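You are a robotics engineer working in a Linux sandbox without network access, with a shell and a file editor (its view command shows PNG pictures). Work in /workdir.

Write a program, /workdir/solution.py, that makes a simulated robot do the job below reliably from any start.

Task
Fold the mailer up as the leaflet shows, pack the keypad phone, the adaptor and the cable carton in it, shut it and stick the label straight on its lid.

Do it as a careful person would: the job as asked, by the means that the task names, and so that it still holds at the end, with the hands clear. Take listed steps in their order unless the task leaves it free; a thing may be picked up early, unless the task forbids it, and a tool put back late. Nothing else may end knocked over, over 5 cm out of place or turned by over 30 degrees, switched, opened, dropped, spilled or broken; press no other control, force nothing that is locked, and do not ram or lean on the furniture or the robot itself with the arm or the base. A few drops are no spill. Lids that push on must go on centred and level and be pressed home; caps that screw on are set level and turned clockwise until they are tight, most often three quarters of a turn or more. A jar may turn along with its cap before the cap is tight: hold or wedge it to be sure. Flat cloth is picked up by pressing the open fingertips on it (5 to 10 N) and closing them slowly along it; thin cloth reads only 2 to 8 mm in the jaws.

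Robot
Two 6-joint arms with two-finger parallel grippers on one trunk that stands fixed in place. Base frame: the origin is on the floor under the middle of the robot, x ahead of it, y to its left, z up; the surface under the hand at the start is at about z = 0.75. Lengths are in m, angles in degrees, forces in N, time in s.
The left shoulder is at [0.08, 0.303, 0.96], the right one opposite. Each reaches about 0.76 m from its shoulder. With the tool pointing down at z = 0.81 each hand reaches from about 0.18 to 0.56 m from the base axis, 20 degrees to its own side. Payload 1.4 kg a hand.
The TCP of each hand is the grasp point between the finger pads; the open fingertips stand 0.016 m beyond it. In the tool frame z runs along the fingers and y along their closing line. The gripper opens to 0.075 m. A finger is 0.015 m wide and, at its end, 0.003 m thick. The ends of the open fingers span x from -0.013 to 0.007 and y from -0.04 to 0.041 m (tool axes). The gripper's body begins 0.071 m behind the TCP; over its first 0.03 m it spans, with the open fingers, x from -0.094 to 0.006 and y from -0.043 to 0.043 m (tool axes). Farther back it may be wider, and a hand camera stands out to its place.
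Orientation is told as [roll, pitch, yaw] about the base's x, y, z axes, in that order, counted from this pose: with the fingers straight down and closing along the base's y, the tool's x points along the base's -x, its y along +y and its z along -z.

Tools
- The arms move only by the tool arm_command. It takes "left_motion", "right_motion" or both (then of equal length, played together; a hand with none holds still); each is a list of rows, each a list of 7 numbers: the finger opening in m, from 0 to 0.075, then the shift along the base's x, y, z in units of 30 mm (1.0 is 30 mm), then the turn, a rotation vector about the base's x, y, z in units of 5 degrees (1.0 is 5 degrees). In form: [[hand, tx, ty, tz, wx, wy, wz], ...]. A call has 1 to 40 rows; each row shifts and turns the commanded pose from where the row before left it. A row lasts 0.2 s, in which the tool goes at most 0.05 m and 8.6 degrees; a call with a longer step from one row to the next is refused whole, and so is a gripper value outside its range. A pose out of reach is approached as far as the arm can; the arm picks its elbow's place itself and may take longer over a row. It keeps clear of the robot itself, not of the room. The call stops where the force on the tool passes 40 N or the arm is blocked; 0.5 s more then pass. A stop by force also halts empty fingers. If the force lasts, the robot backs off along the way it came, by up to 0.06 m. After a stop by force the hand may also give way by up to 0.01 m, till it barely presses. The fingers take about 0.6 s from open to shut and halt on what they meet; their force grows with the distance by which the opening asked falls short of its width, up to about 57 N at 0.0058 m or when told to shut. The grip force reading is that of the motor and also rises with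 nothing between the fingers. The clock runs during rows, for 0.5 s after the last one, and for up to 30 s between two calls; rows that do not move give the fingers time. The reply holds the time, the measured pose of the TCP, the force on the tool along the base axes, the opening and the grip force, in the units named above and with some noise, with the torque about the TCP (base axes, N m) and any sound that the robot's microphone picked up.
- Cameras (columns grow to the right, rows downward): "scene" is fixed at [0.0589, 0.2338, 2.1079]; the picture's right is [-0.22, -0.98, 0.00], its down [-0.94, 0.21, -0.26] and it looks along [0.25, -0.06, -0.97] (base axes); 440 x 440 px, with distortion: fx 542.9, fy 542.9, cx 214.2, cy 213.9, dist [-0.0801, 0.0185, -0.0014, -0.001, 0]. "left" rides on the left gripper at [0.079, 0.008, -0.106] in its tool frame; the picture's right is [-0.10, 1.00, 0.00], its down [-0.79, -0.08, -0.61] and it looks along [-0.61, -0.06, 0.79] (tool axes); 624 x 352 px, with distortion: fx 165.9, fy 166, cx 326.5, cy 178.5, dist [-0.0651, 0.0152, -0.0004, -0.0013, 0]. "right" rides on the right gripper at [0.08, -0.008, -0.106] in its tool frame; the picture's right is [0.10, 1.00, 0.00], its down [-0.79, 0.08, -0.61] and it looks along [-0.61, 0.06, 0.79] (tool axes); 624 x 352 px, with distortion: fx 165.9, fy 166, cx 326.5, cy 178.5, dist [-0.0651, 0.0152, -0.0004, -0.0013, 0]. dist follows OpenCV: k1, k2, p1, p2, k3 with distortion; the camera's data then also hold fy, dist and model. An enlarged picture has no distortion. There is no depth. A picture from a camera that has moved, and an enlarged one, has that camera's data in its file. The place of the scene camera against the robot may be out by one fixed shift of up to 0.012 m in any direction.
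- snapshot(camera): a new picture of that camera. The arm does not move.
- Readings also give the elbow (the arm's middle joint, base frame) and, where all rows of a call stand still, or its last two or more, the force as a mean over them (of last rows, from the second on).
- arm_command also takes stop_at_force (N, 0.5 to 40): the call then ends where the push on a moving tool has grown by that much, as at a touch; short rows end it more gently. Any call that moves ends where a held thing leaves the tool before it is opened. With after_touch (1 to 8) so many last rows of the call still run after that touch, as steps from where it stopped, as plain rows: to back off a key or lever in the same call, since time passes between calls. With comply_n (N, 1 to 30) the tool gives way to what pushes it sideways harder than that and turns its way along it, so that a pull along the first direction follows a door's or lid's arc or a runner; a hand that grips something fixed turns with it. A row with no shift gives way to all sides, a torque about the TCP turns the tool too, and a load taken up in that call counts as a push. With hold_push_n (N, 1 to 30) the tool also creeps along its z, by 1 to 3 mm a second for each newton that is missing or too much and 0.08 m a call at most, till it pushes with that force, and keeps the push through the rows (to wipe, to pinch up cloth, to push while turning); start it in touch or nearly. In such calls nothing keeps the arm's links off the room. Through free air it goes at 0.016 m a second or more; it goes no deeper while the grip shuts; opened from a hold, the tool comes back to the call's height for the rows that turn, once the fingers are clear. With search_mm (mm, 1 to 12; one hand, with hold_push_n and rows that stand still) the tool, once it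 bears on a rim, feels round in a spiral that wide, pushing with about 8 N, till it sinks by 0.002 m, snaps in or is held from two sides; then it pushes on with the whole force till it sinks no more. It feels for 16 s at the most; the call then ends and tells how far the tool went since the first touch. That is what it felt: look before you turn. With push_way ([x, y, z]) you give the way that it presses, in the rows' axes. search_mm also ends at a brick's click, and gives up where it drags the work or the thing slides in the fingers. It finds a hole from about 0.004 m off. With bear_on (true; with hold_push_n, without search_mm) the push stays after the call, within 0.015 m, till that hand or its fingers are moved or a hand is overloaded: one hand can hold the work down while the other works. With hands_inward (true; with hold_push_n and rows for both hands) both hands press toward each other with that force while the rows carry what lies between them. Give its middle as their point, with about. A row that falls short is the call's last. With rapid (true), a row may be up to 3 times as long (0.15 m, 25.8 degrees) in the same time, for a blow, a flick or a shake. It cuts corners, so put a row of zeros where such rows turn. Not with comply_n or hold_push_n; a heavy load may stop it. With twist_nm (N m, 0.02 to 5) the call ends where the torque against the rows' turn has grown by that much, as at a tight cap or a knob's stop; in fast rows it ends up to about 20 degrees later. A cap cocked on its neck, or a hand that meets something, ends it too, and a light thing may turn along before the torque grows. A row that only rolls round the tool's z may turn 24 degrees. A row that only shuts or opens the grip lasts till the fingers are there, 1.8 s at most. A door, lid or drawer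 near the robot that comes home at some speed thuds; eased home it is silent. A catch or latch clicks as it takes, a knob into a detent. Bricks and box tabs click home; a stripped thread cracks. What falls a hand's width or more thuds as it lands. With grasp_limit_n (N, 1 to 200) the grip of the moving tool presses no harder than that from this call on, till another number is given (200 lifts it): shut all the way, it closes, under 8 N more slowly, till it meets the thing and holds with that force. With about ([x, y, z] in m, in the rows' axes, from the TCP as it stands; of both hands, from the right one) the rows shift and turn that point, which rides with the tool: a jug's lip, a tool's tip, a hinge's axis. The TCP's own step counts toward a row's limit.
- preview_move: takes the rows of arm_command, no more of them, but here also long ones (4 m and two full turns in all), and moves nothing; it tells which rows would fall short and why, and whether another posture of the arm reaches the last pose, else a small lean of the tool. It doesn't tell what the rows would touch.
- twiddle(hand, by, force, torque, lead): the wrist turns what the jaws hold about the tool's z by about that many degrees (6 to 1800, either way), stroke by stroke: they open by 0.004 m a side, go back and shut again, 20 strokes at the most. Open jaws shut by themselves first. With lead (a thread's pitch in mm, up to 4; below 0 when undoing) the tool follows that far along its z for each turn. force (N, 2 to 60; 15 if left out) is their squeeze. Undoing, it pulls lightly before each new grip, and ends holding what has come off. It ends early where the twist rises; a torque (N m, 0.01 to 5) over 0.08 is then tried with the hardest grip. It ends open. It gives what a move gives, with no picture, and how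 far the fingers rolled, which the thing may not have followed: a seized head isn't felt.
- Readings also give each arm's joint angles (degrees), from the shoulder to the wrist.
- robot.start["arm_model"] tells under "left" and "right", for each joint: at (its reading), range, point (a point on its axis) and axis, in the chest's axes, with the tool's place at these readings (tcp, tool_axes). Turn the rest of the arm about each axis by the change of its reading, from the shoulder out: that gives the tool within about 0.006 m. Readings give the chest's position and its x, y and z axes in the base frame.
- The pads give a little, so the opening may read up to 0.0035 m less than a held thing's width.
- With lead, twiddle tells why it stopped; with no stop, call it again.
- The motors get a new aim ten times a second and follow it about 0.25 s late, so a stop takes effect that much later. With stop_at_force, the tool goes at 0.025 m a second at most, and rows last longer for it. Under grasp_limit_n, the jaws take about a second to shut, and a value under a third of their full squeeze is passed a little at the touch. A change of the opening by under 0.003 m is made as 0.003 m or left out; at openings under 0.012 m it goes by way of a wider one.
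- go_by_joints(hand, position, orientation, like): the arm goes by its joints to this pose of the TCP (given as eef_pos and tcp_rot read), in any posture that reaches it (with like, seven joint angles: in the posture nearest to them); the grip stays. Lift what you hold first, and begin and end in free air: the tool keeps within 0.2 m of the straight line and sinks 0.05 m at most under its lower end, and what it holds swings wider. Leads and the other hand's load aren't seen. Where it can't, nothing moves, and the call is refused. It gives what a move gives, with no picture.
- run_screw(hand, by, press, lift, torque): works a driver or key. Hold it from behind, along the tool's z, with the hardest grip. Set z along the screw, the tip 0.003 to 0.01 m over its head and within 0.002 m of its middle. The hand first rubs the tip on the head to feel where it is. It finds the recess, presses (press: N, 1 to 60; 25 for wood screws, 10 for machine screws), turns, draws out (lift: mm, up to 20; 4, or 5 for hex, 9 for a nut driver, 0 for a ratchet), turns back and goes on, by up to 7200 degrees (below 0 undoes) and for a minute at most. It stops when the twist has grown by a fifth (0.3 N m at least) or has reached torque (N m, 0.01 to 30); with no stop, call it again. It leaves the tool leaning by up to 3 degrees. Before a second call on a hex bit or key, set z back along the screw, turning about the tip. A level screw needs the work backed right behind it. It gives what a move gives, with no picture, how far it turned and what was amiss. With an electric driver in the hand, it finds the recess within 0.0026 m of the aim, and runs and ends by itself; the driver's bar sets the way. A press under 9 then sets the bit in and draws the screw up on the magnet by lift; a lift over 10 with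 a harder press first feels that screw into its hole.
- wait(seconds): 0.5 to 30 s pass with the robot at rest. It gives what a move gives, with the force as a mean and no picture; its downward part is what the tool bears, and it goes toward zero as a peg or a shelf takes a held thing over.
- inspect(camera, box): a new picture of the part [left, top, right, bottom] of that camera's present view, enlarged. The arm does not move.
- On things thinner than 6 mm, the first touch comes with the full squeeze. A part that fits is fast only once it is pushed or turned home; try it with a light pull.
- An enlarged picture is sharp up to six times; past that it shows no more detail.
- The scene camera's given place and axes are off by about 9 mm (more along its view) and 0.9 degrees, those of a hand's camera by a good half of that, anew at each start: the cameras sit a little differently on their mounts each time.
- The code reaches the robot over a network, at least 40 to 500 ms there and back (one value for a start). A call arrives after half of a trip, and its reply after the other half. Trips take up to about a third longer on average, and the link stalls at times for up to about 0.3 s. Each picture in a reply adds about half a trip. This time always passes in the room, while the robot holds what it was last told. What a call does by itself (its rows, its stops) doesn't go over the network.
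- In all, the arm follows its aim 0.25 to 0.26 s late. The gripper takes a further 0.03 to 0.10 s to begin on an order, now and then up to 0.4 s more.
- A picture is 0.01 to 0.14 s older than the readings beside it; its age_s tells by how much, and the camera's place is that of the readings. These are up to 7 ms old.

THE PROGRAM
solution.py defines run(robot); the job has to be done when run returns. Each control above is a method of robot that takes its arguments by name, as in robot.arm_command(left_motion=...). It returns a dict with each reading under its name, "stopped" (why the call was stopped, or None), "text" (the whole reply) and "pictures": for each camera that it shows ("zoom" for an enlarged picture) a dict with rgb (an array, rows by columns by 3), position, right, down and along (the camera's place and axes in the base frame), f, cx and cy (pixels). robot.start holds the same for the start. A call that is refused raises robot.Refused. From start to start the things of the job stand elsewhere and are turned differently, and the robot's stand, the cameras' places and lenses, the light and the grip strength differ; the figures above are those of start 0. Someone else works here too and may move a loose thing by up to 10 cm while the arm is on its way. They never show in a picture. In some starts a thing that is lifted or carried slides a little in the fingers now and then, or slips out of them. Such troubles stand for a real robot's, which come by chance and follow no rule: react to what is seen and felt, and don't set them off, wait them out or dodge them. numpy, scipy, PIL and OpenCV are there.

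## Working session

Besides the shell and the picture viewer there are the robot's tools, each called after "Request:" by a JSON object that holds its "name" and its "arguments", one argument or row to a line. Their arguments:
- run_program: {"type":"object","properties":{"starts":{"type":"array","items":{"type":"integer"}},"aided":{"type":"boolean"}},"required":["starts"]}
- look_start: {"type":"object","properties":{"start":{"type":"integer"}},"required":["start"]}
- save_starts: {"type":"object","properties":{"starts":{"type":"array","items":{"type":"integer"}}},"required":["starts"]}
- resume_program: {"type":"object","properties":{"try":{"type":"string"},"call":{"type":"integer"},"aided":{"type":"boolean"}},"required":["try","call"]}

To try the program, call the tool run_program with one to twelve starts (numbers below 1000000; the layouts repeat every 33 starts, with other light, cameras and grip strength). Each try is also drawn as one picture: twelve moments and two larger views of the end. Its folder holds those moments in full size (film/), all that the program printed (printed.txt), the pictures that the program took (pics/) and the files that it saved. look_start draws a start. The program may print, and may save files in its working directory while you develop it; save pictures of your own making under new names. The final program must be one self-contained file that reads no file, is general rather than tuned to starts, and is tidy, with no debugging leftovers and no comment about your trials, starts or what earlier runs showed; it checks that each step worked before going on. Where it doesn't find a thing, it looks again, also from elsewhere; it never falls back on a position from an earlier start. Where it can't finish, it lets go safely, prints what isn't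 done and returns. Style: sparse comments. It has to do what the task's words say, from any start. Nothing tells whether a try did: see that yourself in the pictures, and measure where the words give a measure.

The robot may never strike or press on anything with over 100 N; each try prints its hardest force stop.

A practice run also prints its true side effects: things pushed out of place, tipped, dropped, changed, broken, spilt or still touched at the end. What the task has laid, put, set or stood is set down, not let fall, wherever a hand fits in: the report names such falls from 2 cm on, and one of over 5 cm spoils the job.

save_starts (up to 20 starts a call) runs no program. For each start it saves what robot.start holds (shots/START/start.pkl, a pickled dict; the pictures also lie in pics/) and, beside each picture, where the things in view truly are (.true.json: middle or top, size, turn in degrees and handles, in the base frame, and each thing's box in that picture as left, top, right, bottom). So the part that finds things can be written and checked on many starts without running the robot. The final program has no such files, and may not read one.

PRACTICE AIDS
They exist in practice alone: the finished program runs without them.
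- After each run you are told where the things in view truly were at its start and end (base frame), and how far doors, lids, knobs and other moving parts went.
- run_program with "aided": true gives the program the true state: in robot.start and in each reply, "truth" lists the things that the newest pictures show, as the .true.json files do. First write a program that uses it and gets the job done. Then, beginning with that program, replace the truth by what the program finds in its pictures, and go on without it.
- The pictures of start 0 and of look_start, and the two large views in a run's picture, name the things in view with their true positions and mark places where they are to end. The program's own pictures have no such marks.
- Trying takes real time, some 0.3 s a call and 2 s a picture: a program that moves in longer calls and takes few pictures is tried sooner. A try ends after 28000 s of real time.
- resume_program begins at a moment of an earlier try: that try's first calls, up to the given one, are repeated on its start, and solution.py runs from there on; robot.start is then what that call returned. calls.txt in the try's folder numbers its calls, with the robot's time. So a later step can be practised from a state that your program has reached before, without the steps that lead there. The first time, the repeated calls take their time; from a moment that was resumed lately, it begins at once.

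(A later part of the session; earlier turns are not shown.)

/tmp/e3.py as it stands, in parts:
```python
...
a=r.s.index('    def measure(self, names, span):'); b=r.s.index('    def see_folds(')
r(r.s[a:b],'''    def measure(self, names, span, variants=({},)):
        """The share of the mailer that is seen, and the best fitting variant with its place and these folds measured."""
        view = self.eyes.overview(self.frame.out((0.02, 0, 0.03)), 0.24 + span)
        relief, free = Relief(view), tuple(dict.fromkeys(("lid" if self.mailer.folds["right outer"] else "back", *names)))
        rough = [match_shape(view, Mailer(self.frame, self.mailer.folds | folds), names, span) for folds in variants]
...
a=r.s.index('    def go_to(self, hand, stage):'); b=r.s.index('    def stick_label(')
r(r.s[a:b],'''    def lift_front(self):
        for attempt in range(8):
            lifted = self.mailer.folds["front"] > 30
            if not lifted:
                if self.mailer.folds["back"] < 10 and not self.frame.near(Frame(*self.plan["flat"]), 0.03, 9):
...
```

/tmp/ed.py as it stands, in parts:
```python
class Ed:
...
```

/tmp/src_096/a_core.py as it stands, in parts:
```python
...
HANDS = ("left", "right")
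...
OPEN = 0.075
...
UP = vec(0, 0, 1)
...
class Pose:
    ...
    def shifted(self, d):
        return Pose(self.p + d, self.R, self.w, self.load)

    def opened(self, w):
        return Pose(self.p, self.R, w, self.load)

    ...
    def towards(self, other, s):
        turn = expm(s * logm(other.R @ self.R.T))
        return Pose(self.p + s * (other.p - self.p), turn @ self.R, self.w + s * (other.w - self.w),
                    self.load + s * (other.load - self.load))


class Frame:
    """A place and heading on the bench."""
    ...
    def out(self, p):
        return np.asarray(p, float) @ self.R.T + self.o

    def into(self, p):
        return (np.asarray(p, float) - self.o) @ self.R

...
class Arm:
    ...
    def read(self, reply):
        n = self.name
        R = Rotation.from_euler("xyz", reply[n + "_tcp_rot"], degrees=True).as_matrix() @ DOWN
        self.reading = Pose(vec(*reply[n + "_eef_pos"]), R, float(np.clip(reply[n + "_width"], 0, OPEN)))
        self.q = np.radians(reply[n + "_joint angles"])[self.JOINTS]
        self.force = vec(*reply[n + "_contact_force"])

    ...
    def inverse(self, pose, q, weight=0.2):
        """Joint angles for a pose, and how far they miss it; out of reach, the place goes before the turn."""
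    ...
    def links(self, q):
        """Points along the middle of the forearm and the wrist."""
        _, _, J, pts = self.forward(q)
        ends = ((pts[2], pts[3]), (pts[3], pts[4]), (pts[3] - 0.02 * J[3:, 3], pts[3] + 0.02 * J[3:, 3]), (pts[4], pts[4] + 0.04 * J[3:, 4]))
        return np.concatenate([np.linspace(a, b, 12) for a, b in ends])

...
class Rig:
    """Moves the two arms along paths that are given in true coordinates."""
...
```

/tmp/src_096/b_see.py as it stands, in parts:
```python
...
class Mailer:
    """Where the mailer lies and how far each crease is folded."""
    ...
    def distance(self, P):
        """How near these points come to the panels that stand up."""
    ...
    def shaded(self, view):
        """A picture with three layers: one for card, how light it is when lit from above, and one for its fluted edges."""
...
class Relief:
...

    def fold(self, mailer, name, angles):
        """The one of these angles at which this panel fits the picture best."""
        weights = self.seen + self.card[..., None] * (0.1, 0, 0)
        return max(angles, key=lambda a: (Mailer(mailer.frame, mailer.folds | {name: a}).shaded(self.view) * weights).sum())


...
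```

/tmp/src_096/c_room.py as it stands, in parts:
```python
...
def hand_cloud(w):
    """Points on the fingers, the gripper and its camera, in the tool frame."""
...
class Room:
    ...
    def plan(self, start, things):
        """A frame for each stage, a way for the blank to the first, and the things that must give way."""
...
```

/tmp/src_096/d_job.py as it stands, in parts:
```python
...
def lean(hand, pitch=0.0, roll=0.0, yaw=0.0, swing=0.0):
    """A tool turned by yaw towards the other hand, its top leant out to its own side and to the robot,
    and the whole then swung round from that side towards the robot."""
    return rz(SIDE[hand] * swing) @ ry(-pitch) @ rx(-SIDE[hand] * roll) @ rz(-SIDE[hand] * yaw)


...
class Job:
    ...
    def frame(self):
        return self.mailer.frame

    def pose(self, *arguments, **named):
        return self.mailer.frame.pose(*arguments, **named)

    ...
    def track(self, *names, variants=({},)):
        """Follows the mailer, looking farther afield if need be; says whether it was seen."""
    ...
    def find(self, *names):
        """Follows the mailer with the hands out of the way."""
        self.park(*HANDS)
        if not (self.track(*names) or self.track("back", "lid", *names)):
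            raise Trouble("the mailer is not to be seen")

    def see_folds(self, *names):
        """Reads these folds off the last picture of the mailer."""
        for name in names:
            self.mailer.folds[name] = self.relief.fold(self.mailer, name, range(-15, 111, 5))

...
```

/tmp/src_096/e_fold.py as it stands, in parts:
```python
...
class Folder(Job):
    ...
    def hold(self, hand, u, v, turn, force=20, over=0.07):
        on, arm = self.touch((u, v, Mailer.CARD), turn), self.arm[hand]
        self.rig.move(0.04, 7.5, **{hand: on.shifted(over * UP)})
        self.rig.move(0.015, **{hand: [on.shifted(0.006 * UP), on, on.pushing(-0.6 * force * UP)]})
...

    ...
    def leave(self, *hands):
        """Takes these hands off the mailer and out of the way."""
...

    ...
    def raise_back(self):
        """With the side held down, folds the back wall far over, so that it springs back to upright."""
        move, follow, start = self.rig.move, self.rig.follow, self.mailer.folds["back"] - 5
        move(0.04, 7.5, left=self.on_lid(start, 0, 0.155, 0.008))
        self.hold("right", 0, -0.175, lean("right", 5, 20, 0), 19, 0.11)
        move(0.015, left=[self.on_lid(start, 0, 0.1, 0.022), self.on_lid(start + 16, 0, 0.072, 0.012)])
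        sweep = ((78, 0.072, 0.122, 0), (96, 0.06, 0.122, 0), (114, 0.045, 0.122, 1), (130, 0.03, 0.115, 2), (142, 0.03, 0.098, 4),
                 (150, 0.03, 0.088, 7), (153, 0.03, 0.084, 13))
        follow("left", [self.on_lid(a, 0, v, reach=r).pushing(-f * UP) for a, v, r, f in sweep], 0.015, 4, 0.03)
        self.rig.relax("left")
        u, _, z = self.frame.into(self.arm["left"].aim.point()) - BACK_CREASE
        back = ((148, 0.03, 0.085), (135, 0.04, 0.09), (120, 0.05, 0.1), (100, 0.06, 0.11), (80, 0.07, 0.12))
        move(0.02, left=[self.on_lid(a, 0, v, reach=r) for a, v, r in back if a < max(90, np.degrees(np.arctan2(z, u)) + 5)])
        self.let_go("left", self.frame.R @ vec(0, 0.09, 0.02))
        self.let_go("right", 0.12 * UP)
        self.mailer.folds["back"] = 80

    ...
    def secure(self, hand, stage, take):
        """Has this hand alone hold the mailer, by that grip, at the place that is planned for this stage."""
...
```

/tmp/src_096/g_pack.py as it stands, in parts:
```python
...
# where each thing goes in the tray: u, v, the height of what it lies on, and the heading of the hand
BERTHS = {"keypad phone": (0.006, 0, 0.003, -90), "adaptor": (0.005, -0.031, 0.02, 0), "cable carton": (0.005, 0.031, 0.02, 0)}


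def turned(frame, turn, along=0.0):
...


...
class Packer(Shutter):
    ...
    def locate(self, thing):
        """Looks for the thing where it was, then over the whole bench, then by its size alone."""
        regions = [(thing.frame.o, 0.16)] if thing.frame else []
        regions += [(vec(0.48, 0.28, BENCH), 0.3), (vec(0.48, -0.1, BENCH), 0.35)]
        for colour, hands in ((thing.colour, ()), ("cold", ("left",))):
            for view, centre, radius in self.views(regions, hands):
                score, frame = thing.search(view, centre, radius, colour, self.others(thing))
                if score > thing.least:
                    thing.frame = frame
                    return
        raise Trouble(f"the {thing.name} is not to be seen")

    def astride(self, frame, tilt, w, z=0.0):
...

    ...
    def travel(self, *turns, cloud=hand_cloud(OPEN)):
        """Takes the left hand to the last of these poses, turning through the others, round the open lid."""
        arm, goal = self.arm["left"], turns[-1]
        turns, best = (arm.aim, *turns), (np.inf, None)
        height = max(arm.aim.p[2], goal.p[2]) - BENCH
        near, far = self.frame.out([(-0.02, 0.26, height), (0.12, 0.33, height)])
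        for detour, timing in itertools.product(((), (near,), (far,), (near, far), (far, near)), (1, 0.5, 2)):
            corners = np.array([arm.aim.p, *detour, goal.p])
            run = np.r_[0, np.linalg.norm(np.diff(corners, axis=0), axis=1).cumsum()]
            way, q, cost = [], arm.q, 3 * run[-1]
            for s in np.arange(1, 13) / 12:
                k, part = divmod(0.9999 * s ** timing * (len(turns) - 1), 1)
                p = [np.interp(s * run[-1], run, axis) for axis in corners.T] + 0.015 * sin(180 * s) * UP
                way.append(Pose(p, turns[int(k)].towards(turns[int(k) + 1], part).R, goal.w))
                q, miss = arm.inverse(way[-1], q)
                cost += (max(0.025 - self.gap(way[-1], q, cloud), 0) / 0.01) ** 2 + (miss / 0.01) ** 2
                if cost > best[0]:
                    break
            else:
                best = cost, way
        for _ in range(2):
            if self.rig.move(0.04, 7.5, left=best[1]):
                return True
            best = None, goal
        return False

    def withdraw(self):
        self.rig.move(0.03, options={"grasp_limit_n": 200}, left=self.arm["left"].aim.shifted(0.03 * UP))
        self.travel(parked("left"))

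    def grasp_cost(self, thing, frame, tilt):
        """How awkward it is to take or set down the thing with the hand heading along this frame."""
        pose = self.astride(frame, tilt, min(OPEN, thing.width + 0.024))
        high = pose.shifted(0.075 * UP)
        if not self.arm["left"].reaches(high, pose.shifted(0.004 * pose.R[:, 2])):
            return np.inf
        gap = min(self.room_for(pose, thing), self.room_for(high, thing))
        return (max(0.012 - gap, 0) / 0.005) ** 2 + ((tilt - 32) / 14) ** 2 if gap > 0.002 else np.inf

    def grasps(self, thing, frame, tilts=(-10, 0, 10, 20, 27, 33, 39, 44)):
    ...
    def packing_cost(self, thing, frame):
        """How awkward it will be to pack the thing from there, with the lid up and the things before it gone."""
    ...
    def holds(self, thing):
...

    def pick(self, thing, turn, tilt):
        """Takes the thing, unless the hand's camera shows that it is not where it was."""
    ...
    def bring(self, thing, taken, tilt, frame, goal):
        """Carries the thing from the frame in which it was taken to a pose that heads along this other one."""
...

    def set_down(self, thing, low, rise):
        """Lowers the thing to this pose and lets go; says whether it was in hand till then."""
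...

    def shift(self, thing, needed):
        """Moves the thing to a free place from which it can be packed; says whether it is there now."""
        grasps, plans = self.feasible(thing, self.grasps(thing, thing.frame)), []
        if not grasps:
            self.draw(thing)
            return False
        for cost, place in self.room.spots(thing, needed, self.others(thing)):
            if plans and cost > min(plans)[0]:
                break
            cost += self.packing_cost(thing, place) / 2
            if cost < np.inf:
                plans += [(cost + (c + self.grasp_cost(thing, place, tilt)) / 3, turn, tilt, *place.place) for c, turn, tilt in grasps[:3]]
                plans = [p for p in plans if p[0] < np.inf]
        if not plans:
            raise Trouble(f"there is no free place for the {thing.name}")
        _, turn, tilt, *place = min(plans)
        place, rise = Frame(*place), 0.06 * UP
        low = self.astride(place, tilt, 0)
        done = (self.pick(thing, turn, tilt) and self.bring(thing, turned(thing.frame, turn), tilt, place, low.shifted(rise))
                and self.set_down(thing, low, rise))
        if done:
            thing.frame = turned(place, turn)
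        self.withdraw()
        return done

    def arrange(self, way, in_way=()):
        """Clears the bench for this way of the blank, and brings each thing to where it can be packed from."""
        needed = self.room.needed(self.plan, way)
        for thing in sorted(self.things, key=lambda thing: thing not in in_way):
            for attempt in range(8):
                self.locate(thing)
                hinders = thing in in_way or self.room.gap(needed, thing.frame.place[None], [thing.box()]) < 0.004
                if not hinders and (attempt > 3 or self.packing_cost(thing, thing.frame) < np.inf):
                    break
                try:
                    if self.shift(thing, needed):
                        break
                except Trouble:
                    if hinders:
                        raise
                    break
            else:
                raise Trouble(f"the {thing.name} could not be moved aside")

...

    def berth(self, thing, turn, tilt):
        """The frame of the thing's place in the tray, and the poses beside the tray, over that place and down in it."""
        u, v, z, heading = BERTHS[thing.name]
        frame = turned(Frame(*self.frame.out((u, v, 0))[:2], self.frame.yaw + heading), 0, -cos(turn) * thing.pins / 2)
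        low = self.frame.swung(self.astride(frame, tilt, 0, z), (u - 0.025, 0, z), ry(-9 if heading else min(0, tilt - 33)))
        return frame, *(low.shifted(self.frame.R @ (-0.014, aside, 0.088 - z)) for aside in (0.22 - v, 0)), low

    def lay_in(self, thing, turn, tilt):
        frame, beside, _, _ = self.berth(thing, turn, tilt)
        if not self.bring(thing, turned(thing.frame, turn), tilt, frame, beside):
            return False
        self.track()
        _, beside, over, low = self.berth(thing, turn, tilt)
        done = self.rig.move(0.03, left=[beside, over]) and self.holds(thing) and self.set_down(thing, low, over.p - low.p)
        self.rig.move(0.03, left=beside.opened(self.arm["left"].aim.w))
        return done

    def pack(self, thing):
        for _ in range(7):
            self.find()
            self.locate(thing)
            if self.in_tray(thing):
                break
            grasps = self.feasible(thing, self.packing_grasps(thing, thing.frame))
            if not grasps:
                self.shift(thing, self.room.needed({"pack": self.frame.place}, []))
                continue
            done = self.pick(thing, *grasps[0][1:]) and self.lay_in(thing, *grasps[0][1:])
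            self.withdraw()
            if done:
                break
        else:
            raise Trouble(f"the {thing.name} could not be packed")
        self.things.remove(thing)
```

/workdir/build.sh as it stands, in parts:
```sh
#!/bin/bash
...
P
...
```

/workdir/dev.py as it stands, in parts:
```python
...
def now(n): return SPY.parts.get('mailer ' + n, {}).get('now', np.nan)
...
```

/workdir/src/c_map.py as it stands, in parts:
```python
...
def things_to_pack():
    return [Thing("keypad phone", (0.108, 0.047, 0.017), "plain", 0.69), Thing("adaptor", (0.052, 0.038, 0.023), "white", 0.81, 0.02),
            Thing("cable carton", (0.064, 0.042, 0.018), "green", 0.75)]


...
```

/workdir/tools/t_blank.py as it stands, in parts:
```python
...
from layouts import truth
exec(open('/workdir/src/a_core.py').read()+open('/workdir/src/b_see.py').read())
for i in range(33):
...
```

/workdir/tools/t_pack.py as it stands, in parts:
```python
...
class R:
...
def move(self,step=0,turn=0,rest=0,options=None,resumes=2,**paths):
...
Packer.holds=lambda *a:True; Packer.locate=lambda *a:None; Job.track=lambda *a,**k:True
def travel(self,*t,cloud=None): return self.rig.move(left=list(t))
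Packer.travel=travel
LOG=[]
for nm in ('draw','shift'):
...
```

```bash
cd /workdir && python - <<'P'
exec(open('/workdir/tools/ed.py').read())
r=Ed('src/b_see.py')
r('''    def fold(self, mailer, name, angles):
        """The one of these angles at which this panel fits the picture best."""
        weights = self.seen + self.card[..., None] * (0.1, 0, 0)
        return max(angles, key=lambda a: (Mailer(mailer.frame, mailer.folds | {name: a}).shaded(self.view) * weights).sum())
''','''    def fold(self, mailer, name, angles, trust=0.0):
        """The one of these angles at which this panel fits the picture best, with so much trust in the expected one."""
        def fit(angle):
            shape = Mailer(mailer.frame, mailer.folds | {name: angle}).shaded(self.view)
            return (shape * (self.seen + self.card[..., None] * (0.1, 0, 0))).sum() - trust * abs(angle - mailer.folds[name])

        return max(angles, key=fit)
''')
r=Ed('src/d_job.py')
r("range(-15, 111, 5))","range(-15, 111, 5), 0.7)")
r=Ed('src/c_map.py')
r('"plain", 0.69)','"plain", 0.75)'); r('"white", 0.81, 0.02)','"white", 0.82, 0.02)')
r=Ed('src/e_fold.py')
r('self.hold("right", 0, -0.175, lean("right", 5, 20, 0), 19, 0.11)','self.hold("right", -0.015, -0.19, lean("right", 22, 8, 0), 19, 0.11)')
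r=Ed('src/g_pack.py')
r('''"cable carton": (0.005, 0.031, 0.02, 0)}
''','''"cable carton": (0.005, 0.031, 0.02, 0)}
RISE = 0.06 * UP
''')
r('''        """Looks for the thing where it was, then over the whole bench, then by its size alone."""''','''        """Looks for the thing where it was, over the whole bench and with the hand's camera, then by its size alone."""''')
r('''((thing.colour, ()), ("cold", ("left",)))''','''((thing.colour, ("left",)), ("cold", ()))''')
r('''        near, far = self.frame.out([(-0.02, 0.26, height), (0.12, 0.33, height)])
        for detour, timing in itertools.product(((), (near,), (far,), (near, far), (far, near)), (1, 0.5, 2)):
''','''        deepest = self.frame.into([arm.aim.p, goal.p])[:, 0].max()
        near, far, aside = self.frame.out([(-0.02, 0.26, height), (0.12, 0.33, height), (deepest, 0.35, height)])
        detours = ((), (near,), (far,), (aside,), (near, far), (far, near), (near, aside), (aside, near))
        for detour, turning in itertools.product(detours, ((0, 1), (0, 0.6), (0.4, 1))):
''')
r('''            for s in np.arange(1, 13) / 12:
                k, part = divmod(0.9999 * s ** timing * (len(turns) - 1), 1)
''','''            for s in np.arange(1, 16) / 15:
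                k, part = divmod(np.interp(s, turning, (0, len(turns) - 1.0001)), 1)
''')
r('''    def withdraw(self):
        self.rig.move''','''    def withdraw(self):
        self.rig.move''')
r('''        return (max(0.012 - gap, 0) / 0.005) ** 2 + ((tilt - 32) / 14) ** 2 if gap > 0.002 else np.inf
''','''        u, v, _ = self.frame.into(hand_cloud(pose.w) @ pose.R.T + pose.p).T
        behind_lid = (0.15 - v[u > 0.05]).max(initial=0) * (self.mailer.folds["back"] > 45)
        return (max(0.012 - gap, 0) / 0.005) ** 2 + (behind_lid / 0.03) ** 2 + ((tilt - 32) / 14) ** 2 if gap > 0.002 else np.inf
''')
r('''    def shift(self, thing, needed):
        """Moves the thing to a free place from which it can be packed; says whether it is there now."""
''','''    def put_back(self, thing, turn, tilt, frame):
        """A thing that is still in hand, on its way to this frame, goes back to where it lay."""
        if not self.arm["left"].aim.w and self.holds(thing):
            taken = turned(thing.frame, turn)
            low = self.astride(taken, tilt, 0)
            self.bring(thing, taken, tilt, frame, low.shifted(RISE))
            self.set_down(thing, low, RISE)

    def shift(self, thing, needed, worst=np.inf):
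        """Moves the thing to a free place where its packing cost is below the worst; says whether it is there now."""
''')
r('''            cost += self.packing_cost(thing, place) / 2
            if cost < np.inf:
                plans += [(cost + (c + self''','''            later = self.packing_cost(thing, place)
            if later < worst:
                plans += [(cost + later / 2 + (c + self''')
r('''        place, rise = Frame(*place), 0.06 * UP
        low = self.astride(place, tilt, 0)
        done = (self.pick(thing, turn, tilt) and self.bring(thing, turned(thing.frame, turn), tilt, place, low.shifted(rise))
                and self.set_down(thing, low, rise))
        if done:
            thing.frame = turned(place, turn)
        self.withdraw()
''','''        place = Frame(*place)
        low = self.astride(place, tilt, 0)
        done = (self.pick(thing, turn, tilt) and self.bring(thing, turned(thing.frame, turn), tilt, place, low.shifted(RISE))
                and self.set_down(thing, low, RISE))
        self.put_back(thing, turn, tilt, place)
        if done:
            thing.frame = turned(place, turn)
        self.withdraw()
''')
r('''                if not hinders and (attempt > 3 or self.packing_cost(thing, thing.frame) < np.inf):
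                    break
                try:
                    if self.shift(thing, needed):
''','''                cost = np.inf if hinders else self.packing_cost(thing, thing.frame)
                if not hinders and (attempt > 3 or cost < 9):
                    break
                try:
                    if self.shift(thing, needed, cost - 5):
''')
r('''        frame, beside, _, _ = self.berth(thing, turn, tilt)
        if not self.bring(thing, turned(thing.frame, turn), tilt, frame, beside):
            return False
        self.track()
        _, beside, over, low = self.berth(thing, turn, tilt)
        done = self.rig.move(0.03, left=[beside, over]) and self.holds(thing) and self.set_down(thing, low, over.p - low.p)
        self.rig.move(0.03, left=beside.opened(self.arm["left"].aim.w))
        return done
''','''        frame, beside, _, _ = self.berth(thing, turn, tilt)
        done = self.bring(thing, turned(thing.frame, turn), tilt, frame, beside) and self.track() and self.tray_stands()
        if done:
            _, beside, over, low = self.berth(thing, turn, tilt)
            done = self.rig.move(0.03, left=[beside, over]) and self.holds(thing) and self.set_down(thing, low, over.p - low.p)
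            self.rig.move(0.03, left=beside.opened(self.arm["left"].aim.w))
        self.put_back(thing, turn, tilt, frame)
        return done
''')
r('''    def berth(self, thing, turn, tilt):''','''    def tray_stands(self):
        return self.frame.near(Frame(*self.plan["pack"]), 0.045, 15)

    def berth(self, thing, turn, tilt):''')
r('''            self.find()
            self.locate(thing)
            if self.in_tray''','''            self.find()
            if not self.tray_stands():
                self.secure("left" if self.frame.o[1] > 0 else "right", "pack", self.hold_front)
                self.leave(*HANDS)
                self.find()
            self.locate(thing)
            if self.in_tray''')
P
python - <<'P'
s=open('/workdir/tools/t_pack.py').read()
s=s.replace('''def travel(self,*t,cloud=None): return self.rig.move(left=list(t))
Packer.travel=travel
''','''_tr=Packer.travel
def travel(self,*t,cloud=hand_cloud(OPEN)):
    if not self.mailer.folds['back']: return self.rig.move(left=list(t))
    ways=[]; mv=Rig.move; a=self.arm['left']; q=a.q; p0=a.aim
    Rig.move=lambda s,*x,**k:(ways.append(k['left']),mv(s,*x,**k))[1]
    _tr(self,*t,cloud=cloud); Rig.move=mv; g=1
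    for x,y in zip([p0]+ways[0],ways[0]):
        for s in (.33,.67,1):
            p=x.towards(y,s); q,_=a.inverse(p,q); g=min(g,self.mailer.distance(cloud@p.R.T+p.p),self.mailer.distance(a.links(q))-.038)
    if g<.014: LOG.append('g%.0f'%(g*1000))
    return True
Packer.travel=travel
_pk=Packer.pick
def pk(self,t,turn,tilt):
    if self.mailer.folds['back']: LOG.append('%s%.0f'%(t.name[0],self.grasp_cost(t,turned(t.frame,turn),tilt)))
    return _pk(self,t,turn,tilt)
Packer.pick=pk
''')
open('/workdir/tools/t_pack.py','w').write(s)
P
(timeout 560 python tools/t_pack.py 0 > /tmp/p0.txt 2>&1 & timeout 560 python tools/t_pack.py 1 > /tmp/p1.txt 2>&1; wait); cat /tmp/p0.txt /tmp/p1.txt | sed 's/shift://g' | cut -c1-230
```

```text
4 [0.4  0.06 5.  ] key(0.24 0.24>0.27 0.29) ada(0.48 0.20>0.54 0.25) cab(0.35 0.29>0.45 0.44) | key(0.27 0.29>0.27 0.29) ada(0.54 0.25>0.55 0.25) | k1 a1 c1 24s
9 [0.4  0.06 5.  ] key(0.43 0.34>0.49 0.36) cab(0.54 0.18>0.64 0.31) | | k0 a0 c0 8s
17 [0.405 0.07  5.   ] ada(0.42 0.27>0.51 0.32) | | k0 a0 c0 6s
20 [0.415 0.05  0.   ] ada(0.62 0.24>0.58 0.32) | | k0 a0 c0 6s
26 [0.4  0.06 5.  ] key(0.45 0.27>0.55 0.29) ada(0.56 0.19>0.35 0.35) cab(0.66 0.28>0.66 0.29) | | k0 a0 c0 37s
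32 [0.4  0.06 5.  ] draw:cab(0.59 0.36>0.56 0.36) | | k0 a2 c0 6s
0 [0.39 0.08 5.  ] | | k0 a0 c0 10s
1 [0.4  0.06 5.  ] key(0.34 0.32>0.61 0.30) ada(0.51 0.24>0.36 0.36) | ada(0.36 0.36>0.36 0.36) | k0 a0 c0 16s
13 [0.4  0.06 5.  ] ada(0.53 0.24>0.45 0.34) cab(0.59 0.16>0.58 0.29) | | k0 a0 c0 12s
7 [0.405 0.03  5.   ] key(0.36 0.41>0.43 0.42) | | k0 a0 c0 7s
14 [0.39 0.06 5.  ] key(0.33 0.42>0.45 0.44) | | k0 a0 c0 8s
6 [0.405 0.    0.   ] | | k0 a0 c0 6s
18 [0.405 0.06  5.   ] key(0.39 0.22>0.53 0.25) ada(0.63 0.09>0.30 0.26) cab(0.61 0.18>0.62 0.20) | ada(0.30 0.26>0.30 0.26) | k1 a0 c7 49s
24 [0.4  0.02 5.  ] key(0.56 0.32>0.52 0.40) draw:ada(0.67 0.33>0.61 0.33) | | k0 a0 c0 8s
27 [0.4  0.06 5.  ] cab(0.44 0.18>0.57 0.24) | | k4 a0 c2 29s
30 [0.395 0.01  0.   ] key(0.39 0.28>0.61 0.23) draw:cab(0.56 0.15>0.56 0.18) cab(0.56 0.18>0.29 0.25) | | k0 a0 c0 8s
2 [0.405 0.06  5.   ] key(0.40 0.12>0.60 0.19) ada(0.52 0.22>0.51 0.24) draw:cab(0.75 0.08>0.57 0.08) cab(0.57 0.08>0.59 0.33) | | k6 g1 a1 c2 68s
5 [0.4  0.08 5.  ] ada(0.34 0.36>0.60 0.29) cab(0.51 0.24>0.44 0.37) draw:key(0.22 0.31>0.25 0.31) key(0.25 0.31>0.34 0.34) | key(0.34 0.34>0.33 0.34) | k0 a0 c0 18s
10 [0.405 0.06  5.   ] key(0.32 0.17>0.65 0.20) ada(0.51 0.19>0.53 0.26) cab(0.41 0.20>0.29 0.27) | | k8 g10 g5 a0 c0 74s
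19 [0.405 0.08  5.   ] key(0.29 0.14>0.27 0.26) draw:ada(0.59 0.19>0.56 0.16) ada(0.56 0.16>0.49 0.27) cab(0.40 0.27>0.64 0.22) | key(0.27 0.26>0.27 0.26) | k0 a0 c8 g4 g-1 78s
21 [0.4  0.06 5.  ] key(0.44 0.20>0.66 0.19) ada(0.57 0.12>0.50 0.26) cab(0.56 0.20>0.27 0.26) | | k10 g13 g0 a0 c0 62s
28 [0.39 0.05 0.  ] key(0.37 0.29>0.39 0.38) | | k0 a0 c1 10s
22 [ 0.41 -0.03  0.  ] draw:cab(0.68 0.13>0.56 0.34) | | k0 a0 c1 12s
11 [0.4  0.06 5.  ] key(0.40 0.31>0.35 0.39) | | k0 a0 c0 8s
12 [0.4  0.06 5.  ] key(0.39 0.28>0.53 0.31) ada(0.56 0.23>0.41 0.32) draw:cab(0.63 0.24>0.54 0.21) | | k0 a0 c2 8s
3 [0.385 0.01  0.   ] draw:ada(0.72 0.20>0.66 0.20) | | k1 a1 c4 7s
8 [0.41 0.02 0.  ] key(0.41 0.27>0.52 0.32) draw:cab(0.72 0.14>0.60 0.17) cab(0.60 0.17>0.38 0.32) | | k0 a7 g13 c0 9s
15 [0.39 0.06 5.  ] cab(0.47 0.42>0.47 0.43) | | k0 a0 c0 6s
16 [0.41 0.01 0.  ] draw:ada(0.68 0.19>0.59 0.31) | | k0 a0 c0 7s
23 [0.4  0.08 5.  ] key(0.30 0.30>0.62 0.31) cab(0.59 0.19>0.31 0.37) | | k0 a0 c0 13s
25 [0.4  0.06 5.  ] key(0.52 0.14>0.58 0.23) cab(0.40 0.27>0.48 0.30) | | k3 a0 c0 22s
29 [0.4  0.07 5.  ] key(0.32 0.38>0.46 0.39) ada(0.50 0.30>0.57 0.36) | | k0 a0 c0 7s
31 [0.41 0.02 5.  ] key(0.34 0.41>0.36 0.41) cab(0.51 0.31>0.54 0.36) | key(0.36 0.41>0.36 0.41) | k0 a0 c0 11s
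```

```bash
cd /workdir && cat exp.py && ./build.sh && timeout 500 python tools/smoke.py 2>&1 | tail -20 && wc -l src/*.py
```

```text
def run(robot): steps(robot)
#### FAIL fold_left_ears 
    self.fold_ears("left")
    ~~~~~~~~~~~~~~^^^^^^^^
  File "solution.py", line 2311, in fold_ears
    self.see_folds(*(name for name in ears.values() if self.mailer.folds[name]))
    ~~~~~~~~~~~~~~^^^^^^^^^^^^^^^^^^^^^^^^^^^^^^^^^^^^^^^^^^^^^^^^^^^^^^^^^^^^^^
  File "solution.py", line 2598, in g
    r = f(self, *a, **k)
  File "solution.py", line 1292, in see_folds
    self.mailer.folds[name] = self.relief.fold(self.mailer, name, range(-15, 111, 5), 0.7)
                              ~~~~~~~~~~~~~~~~^^^^^^^^^^^^^^^^^^^^^^^^^^^^^^^^^^^^^^^^^^^^
  File "/workdir/tools/smoke.py", line 66, in g
    return result(r, *a, **k)
#### survey call 21 t=32 real 1
#### make_room call 36 t=53 real 5
#### place_blank call 103 t=141 real 7
#### fold_ends call 175 t=273 real 17
#### FAIL fold_left_ears 
exception in fold_left_ears
calls 163 rows 941 pics 48 sim t 343 real 22
   386 src/a_core.py
   340 src/b_see.py
   125 src/c_eyes.py
   149 src/c_map.py
   199 src/c_room.py
   174 src/d_job.py
   360 src/e_fold.py
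    86 src/f_shut.py
   296 src/g_pack.py
   106 src/h_label.py
   236 src/z_run.py
  2457 total
```

```bash
cd /workdir && cat src/g_pack.py
```

```text
SHOULDER = vec(0.06, 0.3)
# where each thing goes in the tray: u, v, the height of what it lies on, and the heading of the hand
BERTHS = {"keypad phone": (0.006, 0, 0.003, -90), "adaptor": (0.005, -0.031, 0.02, 0), "cable carton": (0.005, 0.031, 0.02, 0)}
RISE = 0.06 * UP


def turned(frame, turn, along=0.0):
    return Frame(*frame.out((along, 0, 0))[:2], frame.yaw + turn)


def bearing(frame):
    return np.degrees(np.arctan2(*(frame.o[:2] - SHOULDER)[::-1]))


def halfway(a, b):
    """The frame between two others, with the left wrist turned the way that it can go."""
    return Frame(*(a.o + b.o)[:2] / 2, np.mean([bearing(f) + wrap(f.yaw - bearing(f)) for f in (a, b)]))


class Packer(Shutter):
    def others(self, thing):
        return [other for other in self.things if other is not thing]

    def locate(self, thing):
        """Looks for the thing where it was, over the whole bench and with the hand's camera, then by its size alone."""
        regions = [(thing.frame.o, 0.16)] if thing.frame else []
        regions += [(vec(0.48, 0.28, BENCH), 0.3), (vec(0.48, -0.1, BENCH), 0.35)]
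        for colour, hands in ((thing.colour, ("left",)), ("cold", ())):
            for view, centre, radius in self.views(regions, hands):
                score, frame = thing.search(view, centre, radius, colour, self.others(thing))
                if score > thing.least:
                    thing.frame = frame
                    return
        raise Trouble(f"the {thing.name} is not to be seen")

    def astride(self, frame, tilt, w, z=0.0):
        return frame.pose((0, 0, z + 0.005), ry(-tilt), w)

    def gap(self, pose, q, cloud):
        """How near the left arm, and these points that ride on its hand, come to the mailer and the room."""
        P = cloud @ pose.R.T + pose.p
        return min(self.room.clearance(P), self.mailer.distance(P), self.mailer.distance(self.arm["left"].links(q)) - 0.038)

    def room_for(self, pose, thing):
        """How near the arm comes to anything but this thing."""
        arm, cloud = self.arm["left"], hand_cloud(pose.w)
        gaps = [self.gap(pose, arm.inverse(pose, arm.q)[0], cloud)]
        for other in self.others(thing):
            u0, u1, v0, v1 = other.box()
            u, v, z = other.frame.into(cloud @ pose.R.T + pose.p).T
            gaps.append(np.max([u0 - u, u - u1, v0 - v, v - v1, z - other.height], 0).min())
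        return min(gaps)

    def travel(self, *turns, cloud=hand_cloud(OPEN)):
        """Takes the left hand to the last of these poses, turning through the others, round the open lid."""
        arm, goal = self.arm["left"], turns[-1]
        turns, best = (arm.aim, *turns), (np.inf, None)
        height = max(arm.aim.p[2], goal.p[2]) - BENCH
        deepest = self.frame.into([arm.aim.p, goal.p])[:, 0].max()
        near, far, aside = self.frame.out([(-0.02, 0.26, height), (0.12, 0.33, height), (deepest, 0.35, height)])
        detours = ((), (near,), (far,), (aside,), (near, far), (far, near), (near, aside), (aside, near))
        for detour, turning in itertools.product(detours, ((0, 1), (0, 0.6), (0.4, 1))):
            corners = np.array([arm.aim.p, *detour, goal.p])
            run = np.r_[0, np.linalg.norm(np.diff(corners, axis=0), axis=1).cumsum()]
            way, q, cost = [], arm.q, 3 * run[-1]
            for s in np.arange(1, 16) / 15:
                k, part = divmod(np.interp(s, turning, (0, len(turns) - 1.0001)), 1)
                p = [np.interp(s * run[-1], run, axis) for axis in corners.T] + 0.015 * sin(180 * s) * UP
                way.append(Pose(p, turns[int(k)].towards(turns[int(k) + 1], part).R, goal.w))
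                q, miss = arm.inverse(way[-1], q)
                cost += (max(0.025 - self.gap(way[-1], q, cloud), 0) / 0.01) ** 2 + (miss / 0.01) ** 2
                if cost > best[0]:
                    break
            else:
                best = cost, way
        for _ in range(2):
            if self.rig.move(0.04, 7.5, left=best[1]):
                return True
            best = None, goal
        return False

    def withdraw(self):
        self.rig.move(0.03, options={"grasp_limit_n": 200}, left=self.arm["left"].aim.shifted(0.03 * UP))
        self.travel(parked("left"))

    def grasp_cost(self, thing, frame, tilt):
        """How awkward it is to take or set down the thing with the hand heading along this frame."""
        pose = self.astride(frame, tilt, min(OPEN, thing.width + 0.024))
        high = pose.shifted(0.075 * UP)
        if not self.arm["left"].reaches(high, pose.shifted(0.004 * pose.R[:, 2])):
            return np.inf
        gap = min(self.room_for(pose, thing), self.room_for(high, thing))
        u, v, _ = self.frame.into(hand_cloud(pose.w) @ pose.R.T + pose.p).T
        behind_lid = (0.15 - v[u > 0.05]).max(initial=0) * (self.mailer.folds["back"] > 45)
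        return (max(0.012 - gap, 0) / 0.005) ** 2 + (behind_lid / 0.03) ** 2 + ((tilt - 32) / 14) ** 2 if gap > 0.002 else np.inf

    def grasps(self, thing, frame, tilts=(-10, 0, 10, 20, 27, 33, 39, 44)):
        found = [(self.grasp_cost(thing, turned(frame, turn), tilt), turn, tilt) for turn in (0, 180) for tilt in tilts]
        return sorted(g for g in found if g[0] < np.inf)

    def packing_grasps(self, thing, frame):
        return self.grasps(thing, frame, (5, 15, 27, 33, 39, 44) if BERTHS[thing.name][3] else (27, 33, 39, 44))

    def packing_cost(self, thing, frame):
        """How awkward it will be to pack the thing from there, with the lid up and the things before it gone."""
        present = self.mailer, self.things
        if not self.mailer.folds["back"]:
            self.mailer = Mailer(Frame(*self.plan["pack"] + (0.008, 0.012, 0)), {"back": 89, "front": 89} | rolled("left") | rolled("right"))
        self.things = self.things[self.things.index(thing):]
        grasps = self.packing_grasps(thing, frame)
        self.mailer, self.things = present
        return grasps[0][0] if grasps else np.inf

    def approach(self, thing, turn, tilt):
        frame, w = turned(thing.frame, turn), min(OPEN, thing.width + 0.024)
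        first = halfway(Frame(*PARK["left"][:2], 30), frame)
        return [self.astride(first, tilt, w, 0.13)] + [self.astride(frame, tilt, w, z) for z in (0.1, 0.065, 0.03, 0)]

    def feasible(self, thing, grasps):
        """Those of these grasps that the robot can make; the ones that it has missed before are left out if there are others."""
        found = [g for g in grasps[:6] if self.rig.previews("left", self.approach(thing, *g[1:]))]
        return [g for g in found if g[1:] not in thing.missed] or found

    def holds(self, thing):
        return 0.014 < self.arm["left"].reading.w < thing.width + 0.008

    def pick(self, thing, turn, tilt):
        """Takes the thing, unless the hand's camera shows that it is not where it was."""
        move = self.rig.move
        *swing, high, low, down = self.approach(thing, turn, tilt)
        self.travel(*swing)
        move(0.02, left=high)
        if thing.doubts < 2 and not thing.in_place(self.eyes.look("left")):
            thing.doubts += 1
            return False
        thing.doubts = 0
        self.rig.follow("left", [low], 0.015, 1)
        arrived = move(0.012, left=low.towards(down, 0.6)) and move(0.004, left=down)
        self.rig.relax("left")
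        if arrived and self.arm["left"].lag[2] > -0.009:
            move(1, rest=5, options={"grasp_limit_n": 24}, left=down.opened(0))
            if self.holds(thing):
                move(0.02, left=high.opened(0))
            if self.holds(thing):
                return True
        if not arrived:
            thing.missed.append((turn, tilt))
        move(0.01, rest=2, left=self.arm["left"].aim.opened(down.w).shifted(0.002 * UP))
        move(0.015, left=high)
        return False

    def bring(self, thing, taken, tilt, frame, goal):
        """Carries the thing from the frame in which it was taken to a pose that heads along this other one."""
        down = self.astride(taken, tilt, 0)
        load = (thing.frame.out(corners_of(*thing.box())) - down.p) @ down.R
        cloud = np.r_[hand_cloud(thing.width), np.linspace(load, np.roll(load, 1, 0), 6).reshape(-1, 3)]
        return self.travel(self.astride(halfway(taken, frame), tilt, 0), goal, cloud=cloud) and self.holds(thing)

    def set_down(self, thing, low, rise):
        """Lowers the thing to this pose and lets go; says whether it was in hand till then."""
        move = self.rig.move
        self.rig.follow("left", [low.shifted(0.8 * rise)], 0.015, 1)
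        move(0.012, left=low.shifted(-0.003 * UP))
        self.rig.relax("left")
        held, free = self.holds(thing), low.opened(max(self.arm["left"].reading.w, thing.width) + 0.009)
        move(1, rest=2, left=free.shifted(-0.001 * UP))
        move(0.015, left=free.shifted(rise))
        return held

    def put_back(self, thing, turn, tilt, frame):
        """A thing that is still in hand, on its way to this frame, goes back to where it lay."""
        if not self.arm["left"].aim.w and self.holds(thing):
            taken = turned(thing.frame, turn)
            low = self.astride(taken, tilt, 0)
            self.bring(thing, taken, tilt, frame, low.shifted(RISE))
            self.set_down(thing, low, RISE)

    def shift(self, thing, needed, worst=np.inf):
        """Moves the thing to a free place where its packing cost is below the worst; says whether it is there now."""
        grasps, plans = self.feasible(thing, self.grasps(thing, thing.frame)), []
        if not grasps:
            self.draw(thing)
            return False
        for cost, place in self.room.spots(thing, needed, self.others(thing)):
            if plans and cost > min(plans)[0]:
                break
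            later = self.packing_cost(thing, place)
            if later < worst:
                plans += [(cost + later / 2 + (c + self.grasp_cost(thing, place, tilt)) / 3, turn, tilt, *place.place) for c, turn, tilt in grasps[:3]]
                plans = [p for p in plans if p[0] < np.inf]
        if not plans:
            raise Trouble(f"there is no free place for the {thing.name}")
        _, turn, tilt, *place = min(plans)
        place = Frame(*place)
        low = self.astride(place, tilt, 0)
        done = (self.pick(thing, turn, tilt) and self.bring(thing, turned(thing.frame, turn), tilt, place, low.shifted(RISE))
                and self.set_down(thing, low, RISE))
        self.put_back(thing, turn, tilt, place)
        if done:
            thing.frame = turned(place, turn)
        self.withdraw()
        return done

    def arrange(self, way, in_way=()):
        """Clears the bench for this way of the blank, and brings each thing to where it can be packed from."""
        needed = self.room.needed(self.plan, way)
        for thing in sorted(self.things, key=lambda thing: thing not in in_way):
            for attempt in range(8):
                self.locate(thing)
                hinders = thing in in_way or self.room.gap(needed, thing.frame.place[None], [thing.box()]) < 0.004
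                cost = np.inf if hinders else self.packing_cost(thing, thing.frame)
                if not hinders and (attempt > 3 or cost < 9):
                    break
                try:
                    if self.shift(thing, needed, cost - 5):
                        break
                except Trouble:
                    if hinders:
                        raise
                    break
            else:
                raise Trouble(f"the {thing.name} could not be moved aside")

    def draw(self, thing):
        """Slides the thing under a fingertip to where it can be taken."""
        start, near = thing.frame, np.minimum(self.room.low, self.room.around(*self.others(thing)))
        near = np.minimum(near, self.room.distances(self.room.top.painted(*self.mailer.polygons().values())))
        shifts = np.moveaxis(np.mgrid[-0.24:0.07:0.03, -0.15:0.25:0.03], 0, 2).reshape(-1, 2)
        lengths = np.linalg.norm(shifts, axis=1)
        cost = 10 * lengths + sum(self.room.crowding(near, start.place + s * np.c_[shifts, 0 * lengths], [thing.box()], 0.012)
                                  for s in np.linspace(0.15, 1, 6))
        for k in cost.argsort()[:(cost < 25).sum()]:
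            ends = [Frame(*(start.o[:2] + s * shifts[k]), start.yaw) for s in (1, 0.88)]
            if lengths[k] < 0.02 or not all(self.grasps(thing, end, (20, 33, 42)) for end in ends):
                continue
            for pitch, yaw in ((30, 0), (42, 0), (15, 0), (0, 0), (42, 90), (52, 90), (60, 90), (0, 90), (-15, 90), (-15, 0), (-28, 90)):
                first = start.pose((0, 0, thing.height + 0.002), rz(bearing(start) - start.yaw) @ lean("left", pitch, 0, yaw), 0)
                last, pull = first.shifted(ends[0].o - start.o), 2.5 * unit(ends[0].o - start.o)
                way = [first.shifted(0.1 * UP - 0.06 * first.R[:, 2]), first.shifted(0.05 * UP), first.shifted(0.01 * first.R[:, 2]), last]
                if (self.arm["left"].reaches(*way[1:]) and min(self.room_for(first.towards(last, s), thing) for s in (0, 0.3, 0.6, 1)) > 0.004
                        and self.rig.previews("left", way)):
                    self.travel(way[0])
                    self.rig.follow("left", [way[1], first.shifted(0.012 * UP)], 0.02, 1)
                    self.rig.move(0.01, left=[first, first.pushing(-4 * UP), first.pushing(pull - 4 * UP), last.pushing(pull - 4 * UP), last.pushing(-3 * UP)])
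                    self.let_go("left", 0.06 * UP)
                    self.withdraw()
                    thing.frame = ends[0]
                    return
        raise Trouble(f"the {thing.name} is out of reach")

    def in_tray(self, thing):
        return (abs(self.frame.into(thing.frame.o)[:2]) < (0.05, 0.085)).all()

    def tray_stands(self):
        return self.frame.near(Frame(*self.plan["pack"]), 0.045, 15)

    def berth(self, thing, turn, tilt):
        """The frame of the thing's place in the tray, and the poses beside the tray, over that place and down in it."""
        u, v, z, heading = BERTHS[thing.name]
        frame = turned(Frame(*self.frame.out((u, v, 0))[:2], self.frame.yaw + heading), 0, -cos(turn) * thing.pins / 2)
        low = self.frame.swung(self.astride(frame, tilt, 0, z), (u - 0.025, 0, z), ry(-9 if heading else min(0, tilt - 33)))
        return frame, *(low.shifted(self.frame.R @ (-0.014, aside, 0.088 - z)) for aside in (0.22 - v, 0)), low

    def lay_in(self, thing, turn, tilt):
        frame, beside, _, _ = self.berth(thing, turn, tilt)
        done = self.bring(thing, turned(thing.frame, turn), tilt, frame, beside) and self.track() and self.tray_stands()
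        if done:
            _, beside, over, low = self.berth(thing, turn, tilt)
            done = self.rig.move(0.03, left=[beside, over]) and self.holds(thing) and self.set_down(thing, low, over.p - low.p)
            self.rig.move(0.03, left=beside.opened(self.arm["left"].aim.w))
        self.put_back(thing, turn, tilt, frame)
        return done

    def pack(self, thing):
        for _ in range(7):
            self.find()
            if not self.tray_stands():
                self.secure("left" if self.frame.o[1] > 0 else "right", "pack", self.hold_front)
                self.leave(*HANDS)
                self.find()
            self.locate(thing)
            if self.in_tray(thing):
                break
            grasps = self.feasible(thing, self.packing_grasps(thing, thing.frame))
            if not grasps:
                self.shift(thing, self.room.needed({"pack": self.frame.place}, []))
                continue
            done = self.pick(thing, *grasps[0][1:]) and self.lay_in(thing, *grasps[0][1:])
            self.withdraw()
            if done:
                break
        else:
            raise Trouble(f"the {thing.name} could not be packed")
        self.things.remove(thing)
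```

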